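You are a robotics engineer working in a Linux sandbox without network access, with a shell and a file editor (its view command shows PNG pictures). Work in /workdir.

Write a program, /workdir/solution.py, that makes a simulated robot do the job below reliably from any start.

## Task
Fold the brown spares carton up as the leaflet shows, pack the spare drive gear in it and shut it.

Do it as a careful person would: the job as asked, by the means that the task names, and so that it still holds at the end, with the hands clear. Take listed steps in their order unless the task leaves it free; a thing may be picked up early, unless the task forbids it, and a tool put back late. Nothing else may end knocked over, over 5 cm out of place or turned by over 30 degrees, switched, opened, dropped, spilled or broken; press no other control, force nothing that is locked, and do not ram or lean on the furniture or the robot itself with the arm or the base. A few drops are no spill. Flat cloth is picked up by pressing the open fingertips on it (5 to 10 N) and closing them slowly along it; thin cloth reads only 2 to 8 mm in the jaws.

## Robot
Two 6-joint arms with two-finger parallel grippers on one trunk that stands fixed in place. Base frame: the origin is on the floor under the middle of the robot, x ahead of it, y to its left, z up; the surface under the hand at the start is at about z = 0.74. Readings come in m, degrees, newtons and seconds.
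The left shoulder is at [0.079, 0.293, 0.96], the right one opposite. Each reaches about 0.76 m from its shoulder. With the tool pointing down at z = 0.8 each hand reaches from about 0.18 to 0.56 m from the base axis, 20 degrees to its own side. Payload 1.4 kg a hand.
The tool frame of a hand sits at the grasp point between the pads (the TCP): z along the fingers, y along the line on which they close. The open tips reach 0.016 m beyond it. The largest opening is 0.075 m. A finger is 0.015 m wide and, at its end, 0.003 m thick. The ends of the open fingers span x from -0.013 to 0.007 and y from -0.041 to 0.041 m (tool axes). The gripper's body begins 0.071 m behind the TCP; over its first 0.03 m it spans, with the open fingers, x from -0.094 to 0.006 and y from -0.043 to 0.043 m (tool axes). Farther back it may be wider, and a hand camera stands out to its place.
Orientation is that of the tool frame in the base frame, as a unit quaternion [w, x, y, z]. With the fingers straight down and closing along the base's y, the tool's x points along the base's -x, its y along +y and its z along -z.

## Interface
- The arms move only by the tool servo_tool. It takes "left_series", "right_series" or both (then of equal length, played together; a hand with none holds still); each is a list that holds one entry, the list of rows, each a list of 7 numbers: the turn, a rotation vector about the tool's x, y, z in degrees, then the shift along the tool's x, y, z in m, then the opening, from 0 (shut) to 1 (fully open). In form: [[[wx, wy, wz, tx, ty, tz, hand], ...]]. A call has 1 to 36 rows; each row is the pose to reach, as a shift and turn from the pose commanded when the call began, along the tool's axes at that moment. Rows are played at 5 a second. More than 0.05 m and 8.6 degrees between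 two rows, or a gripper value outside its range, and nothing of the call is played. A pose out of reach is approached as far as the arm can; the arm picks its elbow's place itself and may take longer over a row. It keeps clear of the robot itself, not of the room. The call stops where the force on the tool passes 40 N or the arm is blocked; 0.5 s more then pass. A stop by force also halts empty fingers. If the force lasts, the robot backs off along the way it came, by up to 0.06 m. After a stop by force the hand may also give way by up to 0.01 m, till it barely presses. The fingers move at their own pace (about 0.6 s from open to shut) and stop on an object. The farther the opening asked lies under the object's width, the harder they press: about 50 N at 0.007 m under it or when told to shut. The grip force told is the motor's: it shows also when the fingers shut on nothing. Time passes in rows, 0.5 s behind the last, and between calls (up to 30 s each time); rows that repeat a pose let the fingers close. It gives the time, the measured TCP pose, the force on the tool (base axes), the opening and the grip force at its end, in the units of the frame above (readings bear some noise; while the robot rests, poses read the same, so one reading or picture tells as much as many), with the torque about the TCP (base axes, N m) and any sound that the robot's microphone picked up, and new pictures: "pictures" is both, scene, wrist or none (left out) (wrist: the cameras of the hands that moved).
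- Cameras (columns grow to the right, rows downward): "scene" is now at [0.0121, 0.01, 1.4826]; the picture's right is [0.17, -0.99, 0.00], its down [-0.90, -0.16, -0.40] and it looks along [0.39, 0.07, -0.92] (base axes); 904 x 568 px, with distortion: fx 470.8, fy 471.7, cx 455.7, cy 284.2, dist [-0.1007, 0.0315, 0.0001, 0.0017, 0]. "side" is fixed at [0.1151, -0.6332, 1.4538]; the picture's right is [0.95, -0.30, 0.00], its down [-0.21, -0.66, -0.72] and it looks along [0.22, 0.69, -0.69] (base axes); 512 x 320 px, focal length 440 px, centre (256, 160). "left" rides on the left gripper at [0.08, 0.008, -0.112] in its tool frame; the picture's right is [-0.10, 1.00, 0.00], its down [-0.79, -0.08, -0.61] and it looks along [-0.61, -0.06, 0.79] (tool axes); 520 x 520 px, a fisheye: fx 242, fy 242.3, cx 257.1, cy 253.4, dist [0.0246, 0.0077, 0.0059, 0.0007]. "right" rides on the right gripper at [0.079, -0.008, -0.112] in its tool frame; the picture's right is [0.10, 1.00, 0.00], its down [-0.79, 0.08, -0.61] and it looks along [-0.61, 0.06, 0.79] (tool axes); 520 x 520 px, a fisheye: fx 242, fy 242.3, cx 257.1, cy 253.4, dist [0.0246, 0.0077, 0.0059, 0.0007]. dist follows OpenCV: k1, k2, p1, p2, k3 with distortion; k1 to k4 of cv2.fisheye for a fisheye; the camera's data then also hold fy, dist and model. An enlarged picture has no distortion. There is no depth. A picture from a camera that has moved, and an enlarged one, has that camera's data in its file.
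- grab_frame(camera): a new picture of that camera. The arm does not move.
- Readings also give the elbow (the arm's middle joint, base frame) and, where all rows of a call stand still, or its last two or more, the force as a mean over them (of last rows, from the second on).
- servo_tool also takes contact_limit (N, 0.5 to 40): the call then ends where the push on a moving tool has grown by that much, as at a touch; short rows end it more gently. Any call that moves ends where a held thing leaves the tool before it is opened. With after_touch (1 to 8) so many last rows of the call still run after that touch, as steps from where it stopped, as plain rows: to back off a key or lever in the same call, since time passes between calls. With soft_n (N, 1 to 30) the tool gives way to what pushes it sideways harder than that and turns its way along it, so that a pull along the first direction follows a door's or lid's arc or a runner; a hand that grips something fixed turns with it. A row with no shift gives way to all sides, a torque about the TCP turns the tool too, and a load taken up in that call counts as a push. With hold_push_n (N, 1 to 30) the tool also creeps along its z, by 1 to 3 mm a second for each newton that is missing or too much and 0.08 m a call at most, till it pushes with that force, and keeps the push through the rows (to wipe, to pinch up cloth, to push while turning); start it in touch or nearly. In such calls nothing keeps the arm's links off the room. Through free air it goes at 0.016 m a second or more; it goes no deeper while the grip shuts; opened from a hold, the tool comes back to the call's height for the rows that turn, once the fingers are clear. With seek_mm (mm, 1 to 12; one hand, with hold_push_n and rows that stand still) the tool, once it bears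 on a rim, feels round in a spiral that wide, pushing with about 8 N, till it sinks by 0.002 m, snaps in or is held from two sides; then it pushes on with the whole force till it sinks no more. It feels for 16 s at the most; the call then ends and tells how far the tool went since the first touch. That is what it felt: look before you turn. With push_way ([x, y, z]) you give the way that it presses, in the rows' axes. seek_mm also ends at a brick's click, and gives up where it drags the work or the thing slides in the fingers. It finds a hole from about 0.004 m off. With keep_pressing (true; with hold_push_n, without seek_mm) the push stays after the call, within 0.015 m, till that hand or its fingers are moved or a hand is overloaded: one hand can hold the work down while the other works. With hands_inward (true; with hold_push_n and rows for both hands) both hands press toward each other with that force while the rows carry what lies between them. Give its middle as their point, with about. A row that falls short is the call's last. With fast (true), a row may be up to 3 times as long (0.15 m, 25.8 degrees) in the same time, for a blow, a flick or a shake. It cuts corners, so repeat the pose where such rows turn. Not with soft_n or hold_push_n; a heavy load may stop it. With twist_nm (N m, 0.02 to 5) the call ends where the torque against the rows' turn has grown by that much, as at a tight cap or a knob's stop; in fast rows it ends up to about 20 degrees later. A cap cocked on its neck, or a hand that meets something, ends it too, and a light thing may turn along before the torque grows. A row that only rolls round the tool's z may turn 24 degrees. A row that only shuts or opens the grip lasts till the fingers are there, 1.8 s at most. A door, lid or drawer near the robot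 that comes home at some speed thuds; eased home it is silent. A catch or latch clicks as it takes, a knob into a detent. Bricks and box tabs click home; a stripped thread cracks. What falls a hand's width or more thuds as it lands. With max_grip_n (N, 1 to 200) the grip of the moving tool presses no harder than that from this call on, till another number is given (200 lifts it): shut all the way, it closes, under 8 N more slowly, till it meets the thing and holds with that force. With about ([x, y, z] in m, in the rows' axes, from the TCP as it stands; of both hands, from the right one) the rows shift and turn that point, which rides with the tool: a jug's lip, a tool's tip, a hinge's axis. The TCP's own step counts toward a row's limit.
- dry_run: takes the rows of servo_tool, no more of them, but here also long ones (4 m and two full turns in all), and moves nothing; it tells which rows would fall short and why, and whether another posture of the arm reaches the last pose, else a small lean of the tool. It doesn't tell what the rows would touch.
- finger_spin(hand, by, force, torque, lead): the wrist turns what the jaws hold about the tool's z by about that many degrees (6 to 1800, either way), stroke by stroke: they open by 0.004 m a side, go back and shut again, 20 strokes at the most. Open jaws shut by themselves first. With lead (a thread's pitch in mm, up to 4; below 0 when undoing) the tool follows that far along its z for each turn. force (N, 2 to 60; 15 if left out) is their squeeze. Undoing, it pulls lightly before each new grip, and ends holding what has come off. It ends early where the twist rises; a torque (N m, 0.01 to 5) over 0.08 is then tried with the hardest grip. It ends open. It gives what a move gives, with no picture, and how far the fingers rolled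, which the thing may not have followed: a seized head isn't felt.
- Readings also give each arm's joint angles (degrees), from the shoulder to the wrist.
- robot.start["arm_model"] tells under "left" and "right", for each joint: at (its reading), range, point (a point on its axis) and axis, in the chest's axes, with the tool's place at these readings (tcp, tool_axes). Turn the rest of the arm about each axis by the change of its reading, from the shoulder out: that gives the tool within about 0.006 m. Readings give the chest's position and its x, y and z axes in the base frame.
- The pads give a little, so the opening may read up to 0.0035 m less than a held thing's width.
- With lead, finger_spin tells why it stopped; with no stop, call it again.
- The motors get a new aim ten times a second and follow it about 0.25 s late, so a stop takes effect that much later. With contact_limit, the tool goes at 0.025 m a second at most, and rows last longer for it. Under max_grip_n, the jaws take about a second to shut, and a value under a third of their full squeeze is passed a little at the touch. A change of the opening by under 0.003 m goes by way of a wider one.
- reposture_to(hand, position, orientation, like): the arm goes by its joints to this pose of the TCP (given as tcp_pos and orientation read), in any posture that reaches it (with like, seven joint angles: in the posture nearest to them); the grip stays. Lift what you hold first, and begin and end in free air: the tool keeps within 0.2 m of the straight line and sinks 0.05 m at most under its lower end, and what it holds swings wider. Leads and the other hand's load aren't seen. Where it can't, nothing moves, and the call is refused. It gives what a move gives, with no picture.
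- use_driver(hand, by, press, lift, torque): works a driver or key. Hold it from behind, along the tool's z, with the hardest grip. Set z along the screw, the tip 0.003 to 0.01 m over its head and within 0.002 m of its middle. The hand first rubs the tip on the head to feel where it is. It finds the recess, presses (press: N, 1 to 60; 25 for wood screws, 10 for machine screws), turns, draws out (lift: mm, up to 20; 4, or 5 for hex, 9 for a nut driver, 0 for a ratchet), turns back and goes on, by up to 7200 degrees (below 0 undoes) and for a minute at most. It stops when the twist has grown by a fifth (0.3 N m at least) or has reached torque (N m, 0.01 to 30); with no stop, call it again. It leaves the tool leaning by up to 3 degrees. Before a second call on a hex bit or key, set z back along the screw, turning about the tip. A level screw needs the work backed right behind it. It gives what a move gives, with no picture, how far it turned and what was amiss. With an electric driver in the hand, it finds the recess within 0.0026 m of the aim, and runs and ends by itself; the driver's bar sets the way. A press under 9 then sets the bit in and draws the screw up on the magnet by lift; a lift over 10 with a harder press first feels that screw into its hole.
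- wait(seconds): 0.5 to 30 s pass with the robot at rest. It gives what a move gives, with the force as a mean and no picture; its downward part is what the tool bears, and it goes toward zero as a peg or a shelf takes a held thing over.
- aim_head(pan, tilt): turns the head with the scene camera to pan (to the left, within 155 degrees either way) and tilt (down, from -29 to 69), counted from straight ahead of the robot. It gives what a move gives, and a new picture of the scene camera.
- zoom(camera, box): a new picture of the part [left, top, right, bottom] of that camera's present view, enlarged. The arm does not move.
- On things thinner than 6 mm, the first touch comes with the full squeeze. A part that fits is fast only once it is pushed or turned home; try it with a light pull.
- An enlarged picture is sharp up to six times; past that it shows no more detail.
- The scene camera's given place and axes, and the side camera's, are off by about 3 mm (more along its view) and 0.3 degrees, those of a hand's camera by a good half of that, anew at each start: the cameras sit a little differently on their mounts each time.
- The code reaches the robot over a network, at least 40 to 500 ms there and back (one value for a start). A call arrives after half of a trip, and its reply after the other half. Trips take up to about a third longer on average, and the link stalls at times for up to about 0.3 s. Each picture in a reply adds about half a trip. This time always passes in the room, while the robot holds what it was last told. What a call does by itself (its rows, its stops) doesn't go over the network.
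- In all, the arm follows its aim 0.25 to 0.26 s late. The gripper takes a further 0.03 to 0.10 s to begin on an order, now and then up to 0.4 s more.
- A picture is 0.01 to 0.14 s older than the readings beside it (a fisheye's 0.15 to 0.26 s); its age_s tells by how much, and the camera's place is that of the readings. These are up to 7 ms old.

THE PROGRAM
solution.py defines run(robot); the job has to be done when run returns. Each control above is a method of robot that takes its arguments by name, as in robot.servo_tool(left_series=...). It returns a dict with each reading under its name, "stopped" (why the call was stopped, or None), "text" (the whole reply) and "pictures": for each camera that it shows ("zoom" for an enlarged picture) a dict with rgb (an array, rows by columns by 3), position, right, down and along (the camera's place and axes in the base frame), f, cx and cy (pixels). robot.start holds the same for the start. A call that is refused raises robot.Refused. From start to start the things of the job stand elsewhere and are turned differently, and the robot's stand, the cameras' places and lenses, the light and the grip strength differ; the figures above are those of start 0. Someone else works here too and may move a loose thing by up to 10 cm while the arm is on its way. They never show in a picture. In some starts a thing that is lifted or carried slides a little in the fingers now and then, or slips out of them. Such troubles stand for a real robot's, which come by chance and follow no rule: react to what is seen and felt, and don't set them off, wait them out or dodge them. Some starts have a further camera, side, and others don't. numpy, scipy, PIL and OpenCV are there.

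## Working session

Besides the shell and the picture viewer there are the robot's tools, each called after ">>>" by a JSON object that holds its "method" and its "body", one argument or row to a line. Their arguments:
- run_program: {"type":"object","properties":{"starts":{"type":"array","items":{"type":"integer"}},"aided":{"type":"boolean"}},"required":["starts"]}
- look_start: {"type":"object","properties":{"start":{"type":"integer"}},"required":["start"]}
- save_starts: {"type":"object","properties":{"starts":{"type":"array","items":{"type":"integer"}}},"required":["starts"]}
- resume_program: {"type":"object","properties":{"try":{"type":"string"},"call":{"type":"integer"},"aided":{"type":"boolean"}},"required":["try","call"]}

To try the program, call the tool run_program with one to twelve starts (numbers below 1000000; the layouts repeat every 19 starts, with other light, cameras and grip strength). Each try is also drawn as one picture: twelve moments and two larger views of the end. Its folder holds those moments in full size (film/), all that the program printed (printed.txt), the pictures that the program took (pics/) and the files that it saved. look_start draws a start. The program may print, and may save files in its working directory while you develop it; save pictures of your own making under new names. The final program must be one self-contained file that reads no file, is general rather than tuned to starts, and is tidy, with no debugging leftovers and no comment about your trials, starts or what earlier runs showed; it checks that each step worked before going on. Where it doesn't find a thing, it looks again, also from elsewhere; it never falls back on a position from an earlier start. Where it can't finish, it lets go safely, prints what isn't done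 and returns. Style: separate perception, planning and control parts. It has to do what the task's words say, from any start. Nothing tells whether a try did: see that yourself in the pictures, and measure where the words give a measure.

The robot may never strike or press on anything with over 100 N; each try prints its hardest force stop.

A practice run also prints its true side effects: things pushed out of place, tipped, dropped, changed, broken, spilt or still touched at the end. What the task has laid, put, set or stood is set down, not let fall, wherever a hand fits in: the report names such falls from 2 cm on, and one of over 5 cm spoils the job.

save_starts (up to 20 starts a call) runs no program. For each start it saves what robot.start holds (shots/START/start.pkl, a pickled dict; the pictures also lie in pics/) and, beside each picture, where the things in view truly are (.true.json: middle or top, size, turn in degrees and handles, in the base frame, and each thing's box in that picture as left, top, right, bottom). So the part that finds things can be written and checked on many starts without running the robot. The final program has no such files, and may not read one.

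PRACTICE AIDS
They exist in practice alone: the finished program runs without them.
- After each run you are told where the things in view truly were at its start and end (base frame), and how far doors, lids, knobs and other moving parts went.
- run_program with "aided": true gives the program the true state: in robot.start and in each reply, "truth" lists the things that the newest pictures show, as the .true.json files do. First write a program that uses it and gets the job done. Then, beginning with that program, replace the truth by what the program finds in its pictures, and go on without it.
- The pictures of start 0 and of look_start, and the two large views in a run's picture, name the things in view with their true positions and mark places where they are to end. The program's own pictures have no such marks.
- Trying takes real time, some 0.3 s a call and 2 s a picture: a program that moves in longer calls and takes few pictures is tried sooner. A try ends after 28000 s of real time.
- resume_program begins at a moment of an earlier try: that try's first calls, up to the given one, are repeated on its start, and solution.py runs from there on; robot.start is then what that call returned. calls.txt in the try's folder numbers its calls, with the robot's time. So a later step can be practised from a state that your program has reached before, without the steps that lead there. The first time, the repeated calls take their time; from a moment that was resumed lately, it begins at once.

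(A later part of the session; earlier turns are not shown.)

```bash
cd /workdir; awk '/^class Push/{f=1} f' src/d_planning.py; echo ------; awk '/def close_lid/{f=1} f' src/e_job.py
```

```text
class Push:
    """Shut fingers push on the outside of the panels at the front (end -1) or at the back (end 1).

    The hand leans outward, so that the back of its upper finger is a ramp for a panel's edge.
    """

    def __init__(self, site, end):
        self.site, self.end = site, end

    def at(self, corner, lean, force=(0, 0)):
        """The aim that has the outer corner of the upper fingertip there."""
        cos, sin = cos_sin(lean)
        return self.site.aim(corner - 3 * np.array([0, -self.end * cos, sin]), attitude(0, (0, self.end * lean)),
                             0, -self.end * Y, (0, -self.end * force[0], force[1]), 2)

    def under(self, name, folds, overlap, lean, push, clear=0.0):
        """The fingers reach so far past the far edge of a panel."""
        hinge, angle, length = hinge_of(name, folds), folds[name], length_of(name)
        along, onward = hinge.axes(angle)
        cos, sin = cos_sin(lean - np.interp(overlap, (27, 60), (10.5, 17)))
        ramp = np.array([0, self.end * sin, cos])
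        if ramp @ onward > 0:
            corner = hinge.outside(angle, length) - overlap * ramp
            onward = unit(np.array([0, -self.end * cos, sin]) + onward / 2)
        else:
            corner = hinge.outside(angle, length - overlap)
        return self.at(corner + self.end * Y * clear, lean, (-self.end * push * onward[1], push * onward[2]))

    def on_face(self, name, folds, radius, lean, push, extra=(0, 0), clear=0.0):
        """The upper fingertip bears on a panel so far from its crease, with an extra force inward and up."""
        hinge = hinge_of(name, folds)
        force = push * hinge.axes(folds[name])[1]
        return self.at(hinge.outside(folds[name], radius, clear), lean,
                       np.add((-self.end * force[1], force[2]), extra))

    def lift(self, wall, name, folds, push, flex):
        """Get under the raised last panel and carry it up until the wall stands; the creases flex so much."""
        edge = hinge_of(name, folds).outside(folds[name], length_of(name))[2]
        first, start = np.clip((edge - 7.5) / .77, 5, 14), folds[wall]
        path = [self.under(name, folds, first, 50, 0, 16), self.under(name, folds, first, 50, push)]
        for angle in np.linspace(start + 8, 90, 11):
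            bent = {other: folds[other] + turn * min(1, (angle - start) / 16) for other, turn in flex.items()}
            path.append(self.under(name, {**folds, **bent, wall: angle}, np.interp(angle, (8, 40), (first, 14)),
                                   np.interp(angle, (45, 90), (50, 38)), push))
        return path

    def ease_off(self, wall, name, folds):
        """Let the wall spring back onto the fingers, and leave it."""
        return [self.under(name, {**folds, wall: angle}, 14, 45, 0, clear)
                for angle, clear in ((80, 0), (65, 0), (50, 0), (48, 50))]


class Roll:
    """One hand stands the front wall up and rolls the inner wall over the ears.

    The inner finger turns the inner wall while the outer one keeps the front wall upright.
    """

    def __init__(self, site):
        self.site = site

    def at(self, y, z, width, force=(0, 0), lean=0.0, finger=Y):
        """The aim that has a pad's corner there, with a force inward and up."""
        return self.site.aim((10, y, z), attitude(0, (0, -lean)), width, finger, (0, *force), 2)

    def from_flat(self, folds):
        """Lift by the inner wall, turn it in, and reach one finger back over the front wall."""
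        push = Push(self.site, -1)
        path = push.lift('front wall', 'inner wall', folds, 3.5, {'inner wall': 12})
        path += [push.under('inner wall', {'front wall': 90, 'inner wall': angle}, 14, lean, 4)
                 for angle, lean in ((45, 30), (58, 20), (70, 10), (82, 0))]
        return path + [self.at(-24, 70, width, (1.5, -4)) for width in (12, 24, 36, 48, 60, 64)]

    def from_sprung(self, rest):
        """Stand a front wall that has sprung back up again with the outer pad."""
        hinge = hinge_of('front wall', {})
        steps = [(rest, 0, 30), (rest, 0, 8)] + [(angle, 3.5, 0) for angle in np.linspace(rest, 88, 6)]
        path = [self.at(*hinge.outside(angle, 47, clear)[1:], OPEN, push * hinge.axes(angle)[1][1:], 47, -Y)
                for angle, push, clear in steps]
        return path + [self.at(-64, 50, width, (3.5, 0), lean, -Y) for lean, width in ((30, 62), (14, 50), (0, 44))]

    def down(self, below):
        """The rest of the way from so high, until the fingers pinch the doubled wall."""
        return [self.at(y, z, width, force) for y, z, width, force in (
            (-23, 58, 60, (1.5, -4)), (-25, 46, 48, (0, -4)), (-30, 36, 36, (0, -4)), (-35, 28, 30, (0, -5)),
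            (-42, 25, 22, (0, -3)), (-48, 24, 14, (0, 0))) if z < below] + [wall_grip(self.site, 0, 24)._replace(rows=6)]


class Closing:
    """The lid's way down: the back hand pushes the lid, the front hand steers its flap in."""

    REACH = 53

    def __init__(self, site, folds):
        self.behind, self.before, self.folds = Push(site, 1), Push(site, -1), folds

    def lid(self, angle, push=0.0, extra=(0, 0)):
        return self.behind.on_face('lid', {'back wall': 90, 'lid': angle}, self.REACH, 42, push, extra)

    def flap(self, lid, angle, push, radius=21, clear=0.0):
        return self.before.on_face('flap', {'back wall': 90, 'lid': lid, 'flap': angle}, radius, 45, push, clear=clear)

    def wall_up(self):
        """Reach far under the lid and raise the back wall by it."""
        wall, slack, overlap = self.folds['back wall'], self.folds['lid'], length_of('lid') - self.REACH
        path = [self.behind.under('lid', self.folds, reach, 55, push, clear)
                for reach, push, clear in ((14, 0, 38), (overlap, 0, 16), (overlap, 1, 0))]
        return path + [self.behind.under('lid', {'back wall': rise, 'lid': slack + 8}, overlap, lean, 2)
                       for rise, lean in np.linspace((wall, 57), (90, 45), 8)[1:]]

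    def wings_in(self):
        """Tip the lid until its wings are between the sides."""
        angles = [angle for angle in range(18, 49, 6) if angle > self.folds['lid'] + 10]
        return [self.lid(angle, 3.6, (1, -1)) for angle in angles + [54]] + [self.lid(54, 0, (1.2, -4))]

    def to_flap(self):
        return [self.flap(54, self.folds['flap'], 0, clear=clear) for clear in (22, 3)]

    def tuck(self):
        """Aims of the front and the back hand that bend the flap in and lower its edge behind the wall."""
        steps = [(56, self.folds['flap'] + 8, 2, 21, (2, -4)), (56, 90, 3.6, 21, (3.8, -4.8))]
        steps += [(lid, 112, 5, radius, (5.2, -down)) for lid, radius, down in (
            (57, 21, 5.3), (63, 21, 5), (69, 20, 4.5), (75, 18, 4))]
        return [(self.flap(*step[:4])._replace(rows=4), self.lid(step[0], 0, step[4])) for step in steps]

    def home(self):
        return [self.lid(angle, 0, (2.5, -3.5))._replace(rows=3) for angle in (79, 84, 88)]


def gear_aim(spot, height, bearing, lean, width):
    """The pads on the gear's hub, with the gear's underside so high over the table."""
    axes = attitude(bearing, lean * np.array(cos_sin(bearing)))
    return Aim(pose_of(axes, np.r_[spot, TABLE + height + 28.5] - axes @ (-2, 0, 6)), width)


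def carrying_heights(carton, spots):
    """How high the gear must be at each spot for it and the hand to clear the carton."""
    points = np.concatenate([carried(pose, np.c_[side, 0 * side[:, 0]])
                             for name, pose in carton.panel_poses().items()
                             for side in np.linspace(PANELS[name].outline, np.roll(PANELS[name].outline, 1, 0), 12)])
    away = np.linalg.norm(spots[:, None] - points[:, :2], axis=2)
    return np.maximum((points[:, 2] - TABLE + np.interp(away, (70, 71, 125, 126), (20, -75, -75, -999))).max(1), 14)


def gear_plan(arm, carton, spot, goal):
    """The hand's bearing and lean at the gear, and the path on which it carries the gear over the goal."""
    number = 2 + int(np.linalg.norm(goal - spot) / 20)
    spots = np.linspace(spot, goal, number)
    heights = carrying_heights(carton, spots)
    for lean in range(0, 41, 5):
        for turn in (0, 30, -30, 60, -60):
            bearing = 180 + wrapped(towards_base(arm, np.r_[spot, 0]) + turn - 180)
            path = [gear_aim(*step, lean, 0) for step in zip(spots, heights, np.linspace(bearing, 180, number))]
            ends = [gear_aim(at, height, way, lean, 55) for at, way in ((spot, bearing), (goal, 180)) for height in (0, 90)]
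            if all(is_possible(arm, aim) for aim in ends + path[::2]):
                return bearing, lean, path
    raise Trouble('the gear is out of reach')


def is_in_the_way(spot):
    """Whether the gear stands where the carton is folded or the hands work."""
    return spot[0] < np.interp(abs(spot[1]), (150, 195), (505, 465))


def free_spot(view):
    """A bare place on the table, beyond the hands' work, for the gear to wait."""
    around = np.c_[np.transpose(cos_sin(np.arange(0, 360, 15))), np.zeros(24)] * np.reshape((15, 40, 60), (3, 1, 1))
    spots = np.array([(490, y) for y in (310, 270, 350, 230)], float)
    bare = [sampled(view.table, view.project(around + (*spot, TABLE))).mean() for spot in spots]
    return spots[np.argmax(np.minimum(bare, .95))]
------
    def close_lid(self):
        rig, front, back = self.rig, self.front, self.back
        closing = Closing(self.site, self.carton.folds)
        path = closing.wall_up()
        rig.swing({back: raised(path[0], 80)})
        self.hold(front, (10, -58), attitude(0, (0, -45)), (0, 1, -14), height=58.1)
        rig.move({back: path[:2]})
        say('under', tipinfo(self.site, back))
        rig.move({back: path[2:]})
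        say('wall up', tipinfo(self.site, back))
        rig.move({back: closing.wings_in()})
        say('wings in', tipinfo(self.site, back))
        require(back.lag[2] < 7, 'the wings do not go in')
        off = raised(front.aim, 3)
        rig.move({front: [off._replace(rows=2), drawn_back(off, 40)] + closing.to_flap()})
        for steering, pushing in closing.tuck():
            rig.move({front: [steering], back: [pushing]})
            say('tuck', tipinfo(self.site, back), tipinfo(self.site, front))
            require(back.lag[2] < 7, 'the flap does not go in')
        rig.move({front: [drawn_back(raised(front.aim, 2), 50)], back: closing.home()})
        say('home', tipinfo(self.site, back))
        require(back.lag[2] < 7, 'the lid does not go down')
        rig.wait(8)
        rig.withdraw(back, 50)
        say('back off')

    def shut(self):
        def is_shut():
            return all(self.fold(name) > 78 for name in LID_CREASES[:2])

        def shut_it():
            self.close_lid()
            self.observe(LID_CREASES[:3], (AJAR, SHUT))
            if is_shut():
                self.carton.folds.update(SHUT)
                self.observe()
                self.seat_front_wall()

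        require(self.repeat(shut_it, is_shut, LID_CREASES[:3], (AJAR, SHUT), tries=6), 'the lid does not stay shut')
```

```bash
cd /workdir; cat src/c_control.py
```

```text
# =================================================================== control

JOINTS = [0, 1, 3, 4, 5, 6]
STIFFNESS = np.array([250, 330, 330, 20, 14, 10]) * 1e3      # N mm a radian
SINK = .07                                                  # mm a newton, unseen by the motors
USUAL_POSTURE = np.array([0, 15, 115, 50, 90, 0.0])
NO_LOAD = np.zeros(6)
BODY = 172                                                  # a hand stays this far ahead

# Where a hand is to be, how wide it is open, what force and torque it is to put on
# what it touches, and the fewest rows in which it gets there.
Aim = namedtuple('Aim', 'pose width load rows', defaults=(NO_LOAD, 1))


def tool_reading(reading, name):
    w, *vector = reading[name + '_orientation']
    return pose_of(Rotation.from_quat([*vector, w]).as_matrix(),
                   np.multiply(reading[name + '_tcp_pos'], 1e3))


class Arm:
    """One arm: its kinematics, and how its true pose differs from the one that is read.

    The errors are an offset and a gain for each joint, and a shift of the base.
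    """

    DOUBT = np.array([1, 1.5, 1.5, 3, 3, 4] + [.015] * 5 + [.003] + [1.5] * 3)
    SCATTER = np.array([.7] * 3 + [.2] * 3)

    def __init__(self, name, start):
        model = start['arm_model'][name]
        chest = pose_of(np.transpose(start['chest axes']), np.multiply(start['chest position'], 1e3))
        self.name, self.side = name, 1 if name == 'left' else -1
        self.zero, self.limits = np.array(model['at'])[JOINTS], np.array(model['range'])[JOINTS]
        self.points = carried(chest, np.array(model['point'])[JOINTS] * 1e3)
        self.axes = unit(np.array(model['axis'])[JOINTS] @ chest[:3, :3].T)
        axes = Rotation.from_matrix(np.transpose(model['tool_axes'])).as_matrix()
        self.tool = chest @ pose_of(axes, np.multiply(model['tcp'], 1e3))
        self.errors = np.zeros(len(self.DOUBT))
        self.mount = np.linalg.inv(tool_reading(start, name)) @ camera_pose(start['pictures'][name])
        self.drawn_mount, self.brightest = self.mount, start['pictures'][name]['rgb'][..., 1]
        self.accept(start)

    def chain(self, joints):
        """The tool's pose and its Jacobian (mm and radians for each radian)."""
        pose, points, axes = np.eye(4), [], []
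        for point, axis, angle in zip(self.points, self.axes, joints - self.zero):
            points.append(carried(pose, point))
            axes.append(pose[:3, :3] @ axis)
            pose = pose @ turn_about(point, axis * angle)
        pose = pose @ self.tool
        return pose, np.c_[np.cross(axes, pose[:3, 3] - points), axes].T

    def solve(self, pose, joints=None):
        """The joint angles for a pose, near the given ones; None if it is out of reach."""
        if joints is None:
            way = pose[:3, 3] - self.points[0]
            joints = np.r_[self.axes[0, 2] * np.degrees(np.arctan2(way[1], way[0])), USUAL_POSTURE[1:]]
            joints[5] = rotation_vector(self.chain(joints)[0][:3, :3].T @ pose[:3, :3]) @ (
                self.tool[:3, :3].T @ self.axes[5])
        weight = np.array([1, 1, 1, 200, 200, 200])
        for _ in range(40):
            reached, jacobian = self.chain(joints)
            miss = difference(pose, reached)
            miss = np.r_[miss[:3], np.radians(miss[3:])] * weight
            if np.linalg.norm(miss) < .02:
                return np.r_[joints[:5], wrapped(joints[5])]
            jacobian = jacobian * weight[:, None]
            step = np.degrees(np.linalg.solve(jacobian.T @ jacobian + 10 * np.eye(6), jacobian.T @ miss))
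            joints = joints + step * min(1, 20 / np.abs(step).max())
        return None

    def margin(self, joints):
        if joints is None:
            return -np.inf
        return np.minimum(joints - self.limits[:, 0], self.limits[:, 1] - joints).min()

    def bias(self, joints, errors=None):
        errors = self.errors if errors is None else errors
        return errors[:6] + errors[6:12] * (joints - USUAL_POSTURE)

    def true_pose(self, joints, errors=None):
        errors = self.errors if errors is None else errors
        pose = self.chain(joints + self.bias(joints, errors))[0]
        return nudged(pose, np.r_[errors[12:], 0, 0, 0])

    def joints_for(self, aim, near=None):
        """The joint angles to command so that the soft arm truly is at the aim, with its load."""
        joints = self.solve(nudged(aim.pose, np.r_[-self.errors[12:], 0, 0, 0]), near)
        if joints is None:
            return None
        give = np.degrees(self.chain(joints)[1].T @ aim.load / STIFFNESS)
        return joints - self.bias(joints - self.bias(joints)) + give

    def read(self, reading):
        rough = np.array(reading[self.name + '_joint angles'])[JOINTS]
        exact = self.solve(tool_reading(reading, self.name), rough)
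        self.joints = rough if exact is None else exact
        self.width = reading[self.name + '_width'] * 1e3
        self.felt = np.array(reading[self.name + '_force'])

    def accept(self, reading):
        """Take the pose that is read as the one commanded, which it is only roughly."""
        self.read(reading)
        self.commanded, self.is_adrift = self.joints, True
        self.aim = Aim(self.pose, min(self.width, OPEN))

    @property
    def pose(self):
        return self.true_pose(self.joints)

    @property
    def lag(self):
        """How far the hand is from its aim."""
        return self.pose[:3, 3] - self.aim.pose[:3, 3]

    def is_at(self, aim):
        return np.abs(difference(aim.pose, self.aim.pose)).max() < 1

    def correct(self, shift):
        """Take in that the hand truly is this far from where it was thought to be."""
        self.errors[12:] += shift
        self.aim = self.aim._replace(pose=nudged(self.aim.pose, np.r_[shift, 0, 0, 0]))

    def line_to(self, aims, stride, twist):
        """Rows (joints, width) along straight lines through the aims."""
        rows, last, joints = [], self.aim, self.commanded
        for aim in aims:
            step = difference(aim.pose, last.pose)
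            number = int(np.ceil(max(np.linalg.norm(step[:3]) / stride,
                                    np.linalg.norm(step[3:]) / twist, aim.rows) - 1e-6))
            for share in np.arange(1, number + 1) / number:
                between = Aim(nudged(last.pose, step * share), aim.width,
                              last.load + (aim.load - last.load) * share)
                joints = self.joints_for(between, joints)
                if self.margin(joints) < 0:
                    raise OutOfReach(f'the {self.name} hand cannot reach where it is needed')
                rows.append((joints, aim.width))
            last = aim
        return rows

    def swing_to(self, aim):
        """Rows that take the joints straight to an aim, bowed out where the robot's body is near."""
        goal = self.joints_for(aim)
        if self.margin(goal) < 0:
            raise OutOfReach(f'the {self.name} hand cannot reach where it is needed')
        path = np.linspace(self.commanded, goal, 9)
        lacks = np.array([BODY + 12 - self.nearest(joints, aim.width) for joints in path])
        lacks -= np.linspace(max(lacks[0], 0), max(lacks[-1], 0), 9)
        if lacks.max() < 1:
            return [(goal, aim.width)]
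        path = [self.solve(nudged(self.chain(joints)[0], np.r_[X * max(lack, 0), 0, 0, 0]), joints)
                for joints, lack in zip(path[1:], lacks[1:])]
        return [(joints, aim.width) for joints in path if joints is not None]

    def nearest(self, joints, width):
        """How near the hand comes to the robot's axis, straight ahead of it."""
        hand = [(x, y * (width / 2 + 26), -57) for x in (-70, 6) for y in (1, -1)]
        hand += [(x, y, -85) for x in (-94, 6) for y in (-43, 43)] + [(95, 0, -115)]
        return carried(self.chain(joints)[0], hand)[:, 0].min()

    def playable(self, rows):
        """The rows as (joints, pose to command, width), split where a step is too long."""
        result, joints, pose = [], self.commanded, self.chain(self.commanded)[0]
        for goal, width in rows:
            number = 1
            while True:
                path = [joints + (goal - joints) * (i + 1) / number for i in range(number)]
                poses = [self.chain(between)[0] for between in path]
                steps = np.array([difference(b, a) for a, b in zip([pose] + poses, poses)])
                excess = max(np.linalg.norm(steps[:, :3], axis=1).max() / 48,
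                             np.linalg.norm(steps[:, 3:], axis=1).max() / 8.3)
                if excess < 1:
                    break
                number = max(number + 1, int(number * excess))
            result += [(q, p, width) for q, p in zip(path, poses)]
            joints, pose = goal, poses[-1]
        return result

    def series(self, track):
        """As many rows of a track as fit in one call, in the robot's own form."""
        back, rows = np.linalg.inv(self.chain(self.commanded)[0]), []
        for _, pose, width in track:
            step = difference(back @ pose, np.eye(4))
            if np.linalg.norm(step[3:]) > 160:
                break
            rows.append(np.r_[step[3:], step[:3] / 1e3, np.clip(width / OPEN, 0, 1)].tolist())
        return rows


class Head:
    """The scene camera and the error of its given pose."""

    DOUBT = np.array([4.0] * 3 + [.35] * 3)
    SCATTER = np.array([.3] * 3 + [.02] * 3)
    mount = np.eye(4)

    def __init__(self):
        self.errors = np.zeros(6)

    def true_pose(self, given, errors=None):
        return nudged(given, self.errors if errors is None else errors)


# What an observer read, where its camera truly was in the carton's axes, how sure
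# that is, and which of the carton's resting places it belongs to.
Sighting = namedtuple('Sighting', 'observer reading camera weight epoch')


def calibrate(observers, sightings, places):
    """Find the observers' errors and the carton's places that explain the sightings best."""
    ends = np.cumsum([len(observer.DOUBT) for observer in observers])
    doubt = np.concatenate([observer.DOUBT for observer in observers] + [(20, 20, 5)] * len(places))
    base = np.r_[np.zeros(ends[-1]), np.ravel(places)]

    def misses(scaled):
        *errors, moved = np.split(base + scaled * doubt, ends)
        result = [scaled]
        for seen in sightings:
            camera = Carton(moved.reshape(-1, 3)[seen.epoch]).pose @ seen.camera
            believed = seen.observer.true_pose(seen.reading, errors[observers.index(seen.observer)])
            result.append(seen.weight @ difference(camera @ np.linalg.inv(seen.observer.mount), believed))
        return np.concatenate(result)

    start = np.r_[np.concatenate([o.errors / o.DOUBT for o in observers]), np.zeros(3 * len(places))]
    best = least_squares(misses, start, loss='soft_l1', f_scale=2.5, max_nfev=7)
    *errors, moved = np.split(base + best.x * doubt, ends)
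    for observer, found in zip(observers, errors):
        observer.errors = found
    say('misses', np.abs(best.fun[len(doubt):].reshape(-1, 6)).max(1))
    return list(moved.reshape(-1, 3))


class Rig:
    """The two arms and the cameras, moved and read in true coordinates."""

    def __init__(self, robot):
        self.robot, self.reading, self.clicks = robot, robot.start, 0
        self.left, self.right = (Arm(name, robot.start) for name in ('left', 'right'))
        self.arms, self.head = (self.left, self.right), Head()
        self.scene = robot.start['pictures']['scene']

    def note(self, reading):
        self.reading = reading
        self.clicks += sum(line.count('click') for line in reading['text'].splitlines() if 'heard' in line)
        for arm in self.arms:
            arm.read(reading)

    def wait(self, seconds):
        self.note(self.robot.wait(seconds=seconds))

    def play(self, rows, aims, settle=0, **options):
        tracks = {arm: arm.playable(track) for arm, track in rows.items()}
        length = max(map(len, tracks.values())) + settle
        tracks = {arm: track + track[-1:] * (length - len(track)) for arm, track in tracks.items()}
        done = 0
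        while done < length:
            series = {arm: arm.series(track[done:done + 36]) for arm, track in tracks.items()}
            number = min(map(len, series.values()))
            done += number
            asked = {key: value for key, value in options.items() if key != 'pictures' or done == length}
            try:
                self.note(self.robot.servo_tool(
                    **{arm.name + '_series': [rows[:number]] for arm, rows in series.items()}, **asked))
            except self.robot.Refused as refusal:
                raise Trouble(f'a move was refused ({refusal})') from refusal
            if self.reading['stopped'] or 'short by' in self.reading['text']:
                self.cut_short(tracks)
            for arm, track in tracks.items():
                arm.commanded = track[done - 1][0]
                arm.aim = aims[arm] if done == length else Aim(arm.true_pose(arm.commanded), track[done - 1][2])

    def cut_short(self, moving):
        """A stop makes both hands rest where they are: take that in, and tell what happened."""
        stop = self.reading['stopped']
        for arm in self.arms if stop else moving:
            arm.accept(self.reading)
        if 'left the tool' in str(stop):
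            raise Slipped('a thing slipped out of the fingers')
        if 'short by' in self.reading['text']:
            raise OutOfReach('a hand fell short of where it is needed')
        raise Trouble('a move was cut short')

    def move(self, paths, stride=30, twist=7.5, **options):
        """Take each hand along straight lines through its aims."""
        self.play({arm: arm.line_to(aims, stride, twist) for arm, aims in paths.items()},
                  {arm: aims[-1] for arm, aims in paths.items()}, **options)

    def swing(self, aims, **options):
        """Take each hand to its aim by its joints, through free air."""
        self.play({arm: arm.swing_to(aim) for arm, aim in aims.items()}, aims, **options)

    def work(self, arm, aims):
        """Go through the aims one by one, also where card slides out from between the fingers."""
        other = self.right if arm is self.left else self.left
        hold = other.aim._replace(rows=1)
        for aim in aims:
            for _ in range(4):
                with suppress(Slipped):
                    self.move({arm: [aim], other: [hold]})
                    break
            say('worked', tipinfo(JOB[0].site, arm))

    def park(self, arms=None):
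        arms = arms or self.arms
        aims = {arm: parking(arm) for arm in arms if not arm.is_at(parking(arm))}
        if aims:
            self.swing(aims, settle=1)
        for arm in arms:
            if arm.is_adrift:
                self.anchor(arm)

    def anchor(self, arm):
        """Command a hand's pose outright, so that the rows that count from it are true again."""
        pose = arm.chain(arm.commanded)[0]
        turn = Rotation.from_matrix(pose[:3, :3]).as_quat()
        with suppress(self.robot.Refused):
            self.note(self.robot.reposture_to(
                hand=arm.name, position=(pose[:3, 3] / 1e3).tolist(), orientation=np.roll(turn, 1).tolist(),
                like=np.insert(arm.commanded, 2, 0).tolist()))
            arm.is_adrift = False

    def withdraw(self, arm, height=85):
        rest = raised(arm.aim, 2)._replace(rows=2)
        self.move({arm: [rest, drawn_back(rest, height)]})

    def open_wide(self, arm):
        """Open the fingers where they are, and lift them clear."""
        here = Aim(arm.pose, OPEN, rows=5)
        self.move({arm: [here, raised(here, 68)]})

    def lower(self, arm):
        """Bring what a hand holds down until it rests on something."""
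        depth = arm.pose[2, 3] - TABLE - 30
        with suppress(Trouble):
            self.move({arm: [raised(arm.aim, -depth, 0)]}, stride=5, contact_limit=10)

    def leave(self, arm):
        """Open a hand a little and draw it back by the first way that is free; whether there was one."""
        here = Aim(arm.pose, min(arm.width + 18, OPEN))
        for away in ways_out(here, arm.side):
            with suppress(Trouble):
                self.move({arm: [raised(Aim(arm.pose, here.width), 1)._replace(rows=4), away]})
                return True
        return False

    def let_go(self):
        """Take both hands out of the work, whatever they were at; one may have to wait for the other."""
        busy = [arm for arm in self.arms if not arm.is_at(parking(arm))]
        busy.sort(key=lambda arm: np.abs(arm.aim.load).sum())
        for _ in range(2):
            busy = [arm for arm in busy if not self.leave(arm)]

    def feel_for(self, aims):
        """Lower fingertips to aims that lie on a surface, and take its height as they find it."""
        self.move({arm: [raised(aim, 7)] for arm, aim in aims.items()})
        free = {arm: arm.felt[2] for arm in aims}
        seeking = list(aims)
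        for depth in (2.5, 5.5, 8.5, 12):
            self.move({arm: [raised(aims[arm], -depth)] for arm in seeking}, stride=6)
            for arm in list(seeking):
                push = arm.felt[2] - free[arm]
                above = lowest_tip(arm.pose, arm.width)[2] - lowest_tip(aims[arm].pose, aims[arm].width)[2]
                if push > 3 and above > 1 - depth:
                    arm.correct(-Z * (above + SINK * push))
                    say('touch', arm.name, round(above + SINK * push, 1), round(push, 1))
                    seeking.remove(arm)
            if not seeking:
                return
        raise Trouble('the table is not where it was seen')

    def hand_view(self, arm, doubt=(1.0, .25)):
        """The picture of a hand's camera that came with the last move."""
        picture = self.reading['pictures'][arm.name]
        return View(picture, arm.pose @ arm.mount, arm.pose[:3, 3], doubt)

    def scene_view(self, picture, doubt=(.5, .05)):
        pose = self.head.true_pose(camera_pose(picture))
        return View(picture, pose, pose[:3, 3], doubt)

    def turn_head(self, pan):
        self.scene = self.robot.aim_head(pan=pan, tilt=66)['pictures']['scene']

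    def look(self):
        self.scene = self.robot.grab_frame(camera='scene')['pictures']['scene']
        return self.scene_view(self.scene)

    def look_closely(self, point, span):
        """An enlarged picture of the scene camera, about span wide around a point."""
        view = self.scene_view(self.scene)
        size = np.array(view.red.shape[::-1])
        half = size / size[0] * span / 2 * view.focal[0] / np.linalg.norm(point - view.pose[:3, 3])
        middle = np.clip(view.project(point), half, size - half)
        box = [int(v) for v in np.r_[middle - half, middle + half]]
        return self.scene_view(self.robot.zoom(camera='scene', box=box)['pictures']['zoom'])

    def seek(self, finder, what):
        """What the finder makes out in the scene; the head looks to both sides if need be."""
        for pan in (0, 30, -30):
            if pan:
                self.turn_head(pan)
            found = finder(self.look())
            if pan:
                self.turn_head(0)
            if found is not None:
                return found
        raise Trouble(f'{what} is not to be seen')

    def check_mount(self, arm):
        """Correct the place of a hand's camera with a picture taken with the fingers open."""
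        picture = self.reading['pictures'][arm.name]
        arm.brightest = np.maximum(arm.brightest, picture['rgb'][..., 1])
        shift = camera_shift(View(picture, arm.drawn_mount, None, (0, 0)), arm.brightest.astype('f'))
        arm.mount = nudged(arm.drawn_mount, np.r_[shift, 0, 0, 0])
```

```bash
cd /workdir; grep -h "TROUBLE\|FAILED" runs/055_start*/trace.txt | sed 's/^\[[0-9]*\] //' | cut -d'|' -f1 | sort | uniq -c; grep "CHECKPOINT after packing" runs/055_start*/trace.txt | cut -c1-120; cat src/z_harness.py src/zz_exp.py
```

```text
      3 FAILED Trouble('the lid does not stay shut') ['run:2102', 'shut:2024', 'require:40'] 
      1 TROUBLE a move was cut short ['pinch:1720', 'pinch:1708', 'move:833', 'play:2087', 'play:815', 'cut_short:829'] 
      1 TROUBLE a move was cut short ['roll_front_wall:1802', 'hold:1577', 'move:833', 'play:2087', 'play:815', 'cut_short:829'] 
      4 TROUBLE the fingers have missed the crease ['pinch:1720', 'pinch:1707'] 
     35 TROUBLE the flap does not go in ['shut_it:2017', 'close_lid:2004', 'require:40'] 
runs/055_start0/trace.txt:[364] CHECKPOINT after packing the gear call 364 t 884.5 | LFE=90 RFE=90 LBE=85 RBE=86 LS=89 R
runs/055_start1/trace.txt:[357] CHECKPOINT after packing the gear call 357 t 852.7 | LFE=90 RFE=90 LBE=85 RBE=86 LS=89 R
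runs/055_start10/trace.txt:[329] CHECKPOINT after packing the gear call 329 t 919.3 | LFE=90 RFE=90 LBE=86 RBE=86 LS=89 
runs/055_start13/trace.txt:[351] CHECKPOINT after packing the gear call 351 t 977.7 | LFE=90 RFE=90 LBE=86 RBE=86 LS=89 
runs/055_start18/trace.txt:[355] CHECKPOINT after packing the gear call 355 t 911.6 | LFE=90 RFE=90 LBE=86 RBE=86 LS=89 
runs/055_start2/trace.txt:[345] CHECKPOINT after packing the gear call 345 t 841.3 | LFE=90 RFE=90 LBE=85 RBE=86 LS=89 R
runs/055_start4/trace.txt:[346] CHECKPOINT after packing the gear call 346 t 839.2 | LFE=90 RFE=90 LBE=86 RBE=86 LS=89 R
runs/055_start5/trace.txt:[335] CHECKPOINT after packing the gear call 335 t 869.2 | LFE=90 RFE=90 LBE=86 RBE=86 LS=89 R
runs/055_start6/trace.txt:[358] CHECKPOINT after packing the gear call 358 t 955.0 | LFE=90 RFE=90 LBE=86 RBE=86 LS=89 R
runs/055_start7/trace.txt:[350] CHECKPOINT after packing the gear call 350 t 859.3 | LFE=90 RFE=90 LBE=86 RBE=86 LS=89 R
runs/055_start8/trace.txt:[358] CHECKPOINT after packing the gear call 358 t 936.0 | LFE=90 RFE=90 LBE=86 RBE=86 LS=89 R
runs/055_start9/trace.txt:[331] CHECKPOINT after packing the gear call 331 t 939.5 | LFE=90 RFE=90 LBE=86 RBE=86 LS=89 R
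# ---- development harness (not part of the final program)
import pickle, glob, os, time, traceback
np.set_printoptions(precision=1, suppress=True, linewidth=200)
LOGF=[]
def out(*a,**k):
    if not LOGF: LOGF.append(open('trace.txt','w'))
    print(*a,file=LOGF[0],flush=True)
SHORT={'left front ear':'LFE','right front ear':'RFE','left back ear':'LBE','right back ear':'RBE','left side':'LS','right side':'RS','front wall':'FW','wall top':'WT','inner wall':'IW','back wall':'BW','lid':'LID','lid flap':'FL','left lid wing':'LW','right lid wing':'RW'}
KEY={'LFE':('front ear',-1),'RFE':('front ear',1),'LBE':('back ear',-1),'RBE':('back ear',1),'LS':('side',-1),'RS':('side',1),'FW':'front wall','WT':'wall top','IW':'inner wall','BW':'back wall','LID':'lid','FL':'flap','LW':('wing',-1),'RW':('wing',1)}
class Spy:
    def __init__(s,robot,calls=0): s.r=robot; s.calls=calls; s.start=robot.start; s.Refused=robot.Refused; s.T={}; s.take(robot.start); s.record=[]
    def take(s,r):
        if 'clock' in r: s.last=r
        for t in r.get('truth',[]) or []: s.T[t['name']]=t
    def __getattr__(s,k):
        def call(**kw):
            r=getattr(s.r,k)(**kw); s.calls+=1
            if k!='dry_run':
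                s.take(r)
                extra=[l for l in r['text'].split('\n') if not l.startswith(('stops so','left_','right_','clock','chest','head pan','truth')) and 'joints allow' not in l and l.strip() and 'picture' not in l]
                if extra and k=='servo_tool' or r.get('stopped'): out('  NOTE',s.calls,r.get('stopped'),[e[:160] for e in extra])
            return r
        return call
    def folds(s): return {v:s.T['brown spares carton '+k]['now'] for k,v in SHORT.items() if 'brown spares carton '+k in s.T}
    def truth(s):
        c=s.T.get('brown spares carton')
        return (f"{np.array(c['centre'])*1e3} {c['yaw']} t{c['tilt']} " if c else '')+' '.join(f'{k}={v:.0f}' for k,v in s.folds().items() if abs(v)>.5)
SPY=None; JOB=[None]
SAID={}
def say(*a):
    c=SPY.T.get('brown spares carton'); now={k:round(v) for k,v in SPY.folds().items()}
    if c: now['@']=tuple(int(round(v*1e3)) for v in c['centre'])+(round(c['yaw'])%360,c['tilt'])
    full=a[0].startswith(('CHECK','FAIL'))
    if a[0].startswith('FAIL'): print(SPY.calls,*a[:2])
    out(f"[{SPY.calls}]",*a,'|',*[f'{k}={v}' for k,v in now.items() if (v if full else SAID.get(k,0)!=v)],flush=True); SAID.update(now)
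INV={v:k for k,v in KEY.items()}
def seen_folds(job,loose): return ' '.join(f'{INV[k]}~{job.carton.folds[k]:.0f}' for k in loose)
def where(e): return [f'{f.name}:{f.lineno}' for f in traceback.extract_tb(e.__traceback__)][1:]
def gear_truth():
    g=SPY.T.get('spare drive gear'); return g and f"gear {np.array(g['centre'])*1e3} t{g['tilt']}"
def tipinfo(site,arm): return f"tip {site.local(lowest_tip(arm.pose,arm.width))} off {site.pose[:3,:3].T@(arm.pose[:3,3]-arm.aim.pose[:3,3])} F {site.pose[:3,:3].T@arm.felt} w {arm.width:.1f}"
def dump(job,view,loose=()):
    with open(f'view{SPY.calls:03d}.pkl','wb') as f: pickle.dump((view.picture,view.pose,view.pivot,job.carton.place,job.carton.folds,SPY.folds(),SPY.T,list(loose)),f)
_vinit=View.__init__
def vinit(s,picture,*a,**k): _vinit(s,picture,*a,**k); s.picture=picture
View.__init__=vinit
class Pk(pickle.Pickler):
    def persistent_id(s,o): return 'robot' if isinstance(o,Spy) else None
    def reducer_override(s,o):
        if isinstance(o,type) and globals().get(o.__name__) is o and o.__module__==Arm.__module__: return eval,(f'__import__("builtins").DEVG["{o.__name__}"]',)
        return NotImplemented
class Up(pickle.Unpickler):
    def persistent_load(s,k): return SPY
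import builtins; builtins.DEVG=globals()
def mark(r): return f"{r['clock']:.1f}_{r['left_tcp_pos'][0]:.3f}_{r['right_tcp_pos'][1]:.3f}"
def checkpoint(job,index,name):
    SPY.wait(seconds=.5); r=SPY.last
    with open(f'/workdir/state/{mark(r)}.pkl','wb') as f: Pk(f).dump((job,index,SPY.calls,SPY.T,np.r_[r['clock'],r['left_tcp_pos'],r['right_tcp_pos']]))
    say('CHECKPOINT after',name,'call',SPY.calls,'t',r['clock'])
LOG=[]
_play=Rig.play
def play(self,rows,aims,**kw):
    try: _play(self,rows,aims,**kw)
    finally:
        for a in self.arms: LOG.append((a.name,a in rows,a.commanded,a.joints,np.degrees(0)+a.chain(a.joints)[1],a.felt,np.array(self.reading[a.name+'_ft_torque'])))
Rig.play=play
def run(robot):
    global SPY
    SPY=Spy(robot); first=0
    if robot.start['clock']>1:
        r=robot.start; key=np.r_[r['clock'],r['left_tcp_pos'],r['right_tcp_pos']]
        fs=sorted(glob.glob('/workdir/state/*.pkl'),key=lambda f:(round(np.abs((np.array(os.path.basename(f)[:-4].split('_'),float)-key[[0,1,5]])*[.002,1,1]).sum(),4),-os.path.getmtime(f)))
        job,first,SPY.calls,T,k=Up(open(fs[0],'rb')).load(); SPY.T={**T,**SPY.T}; print('resumed',fs[0],(k-key)*1e3)
    else: job=Job(SPY)
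    JOB[0]=job; job.__dict__.setdefault('is_cramped',False); [a.__dict__.setdefault('is_adrift',True) for a in job.rig.arms]
    try:
        for i,(name,step) in list(enumerate(job.steps()))[first:LAST]:
            step(); checkpoint(job,i+1,name)
    except Exception as e: say('FAILED',repr(e),[f'{f.name}:{f.lineno}' for f in traceback.extract_tb(e.__traceback__)])
    pickle.dump(LOG,open('log.pkl','wb')); print('end',SPY.calls,SPY.last['clock'])
LAST=99
```

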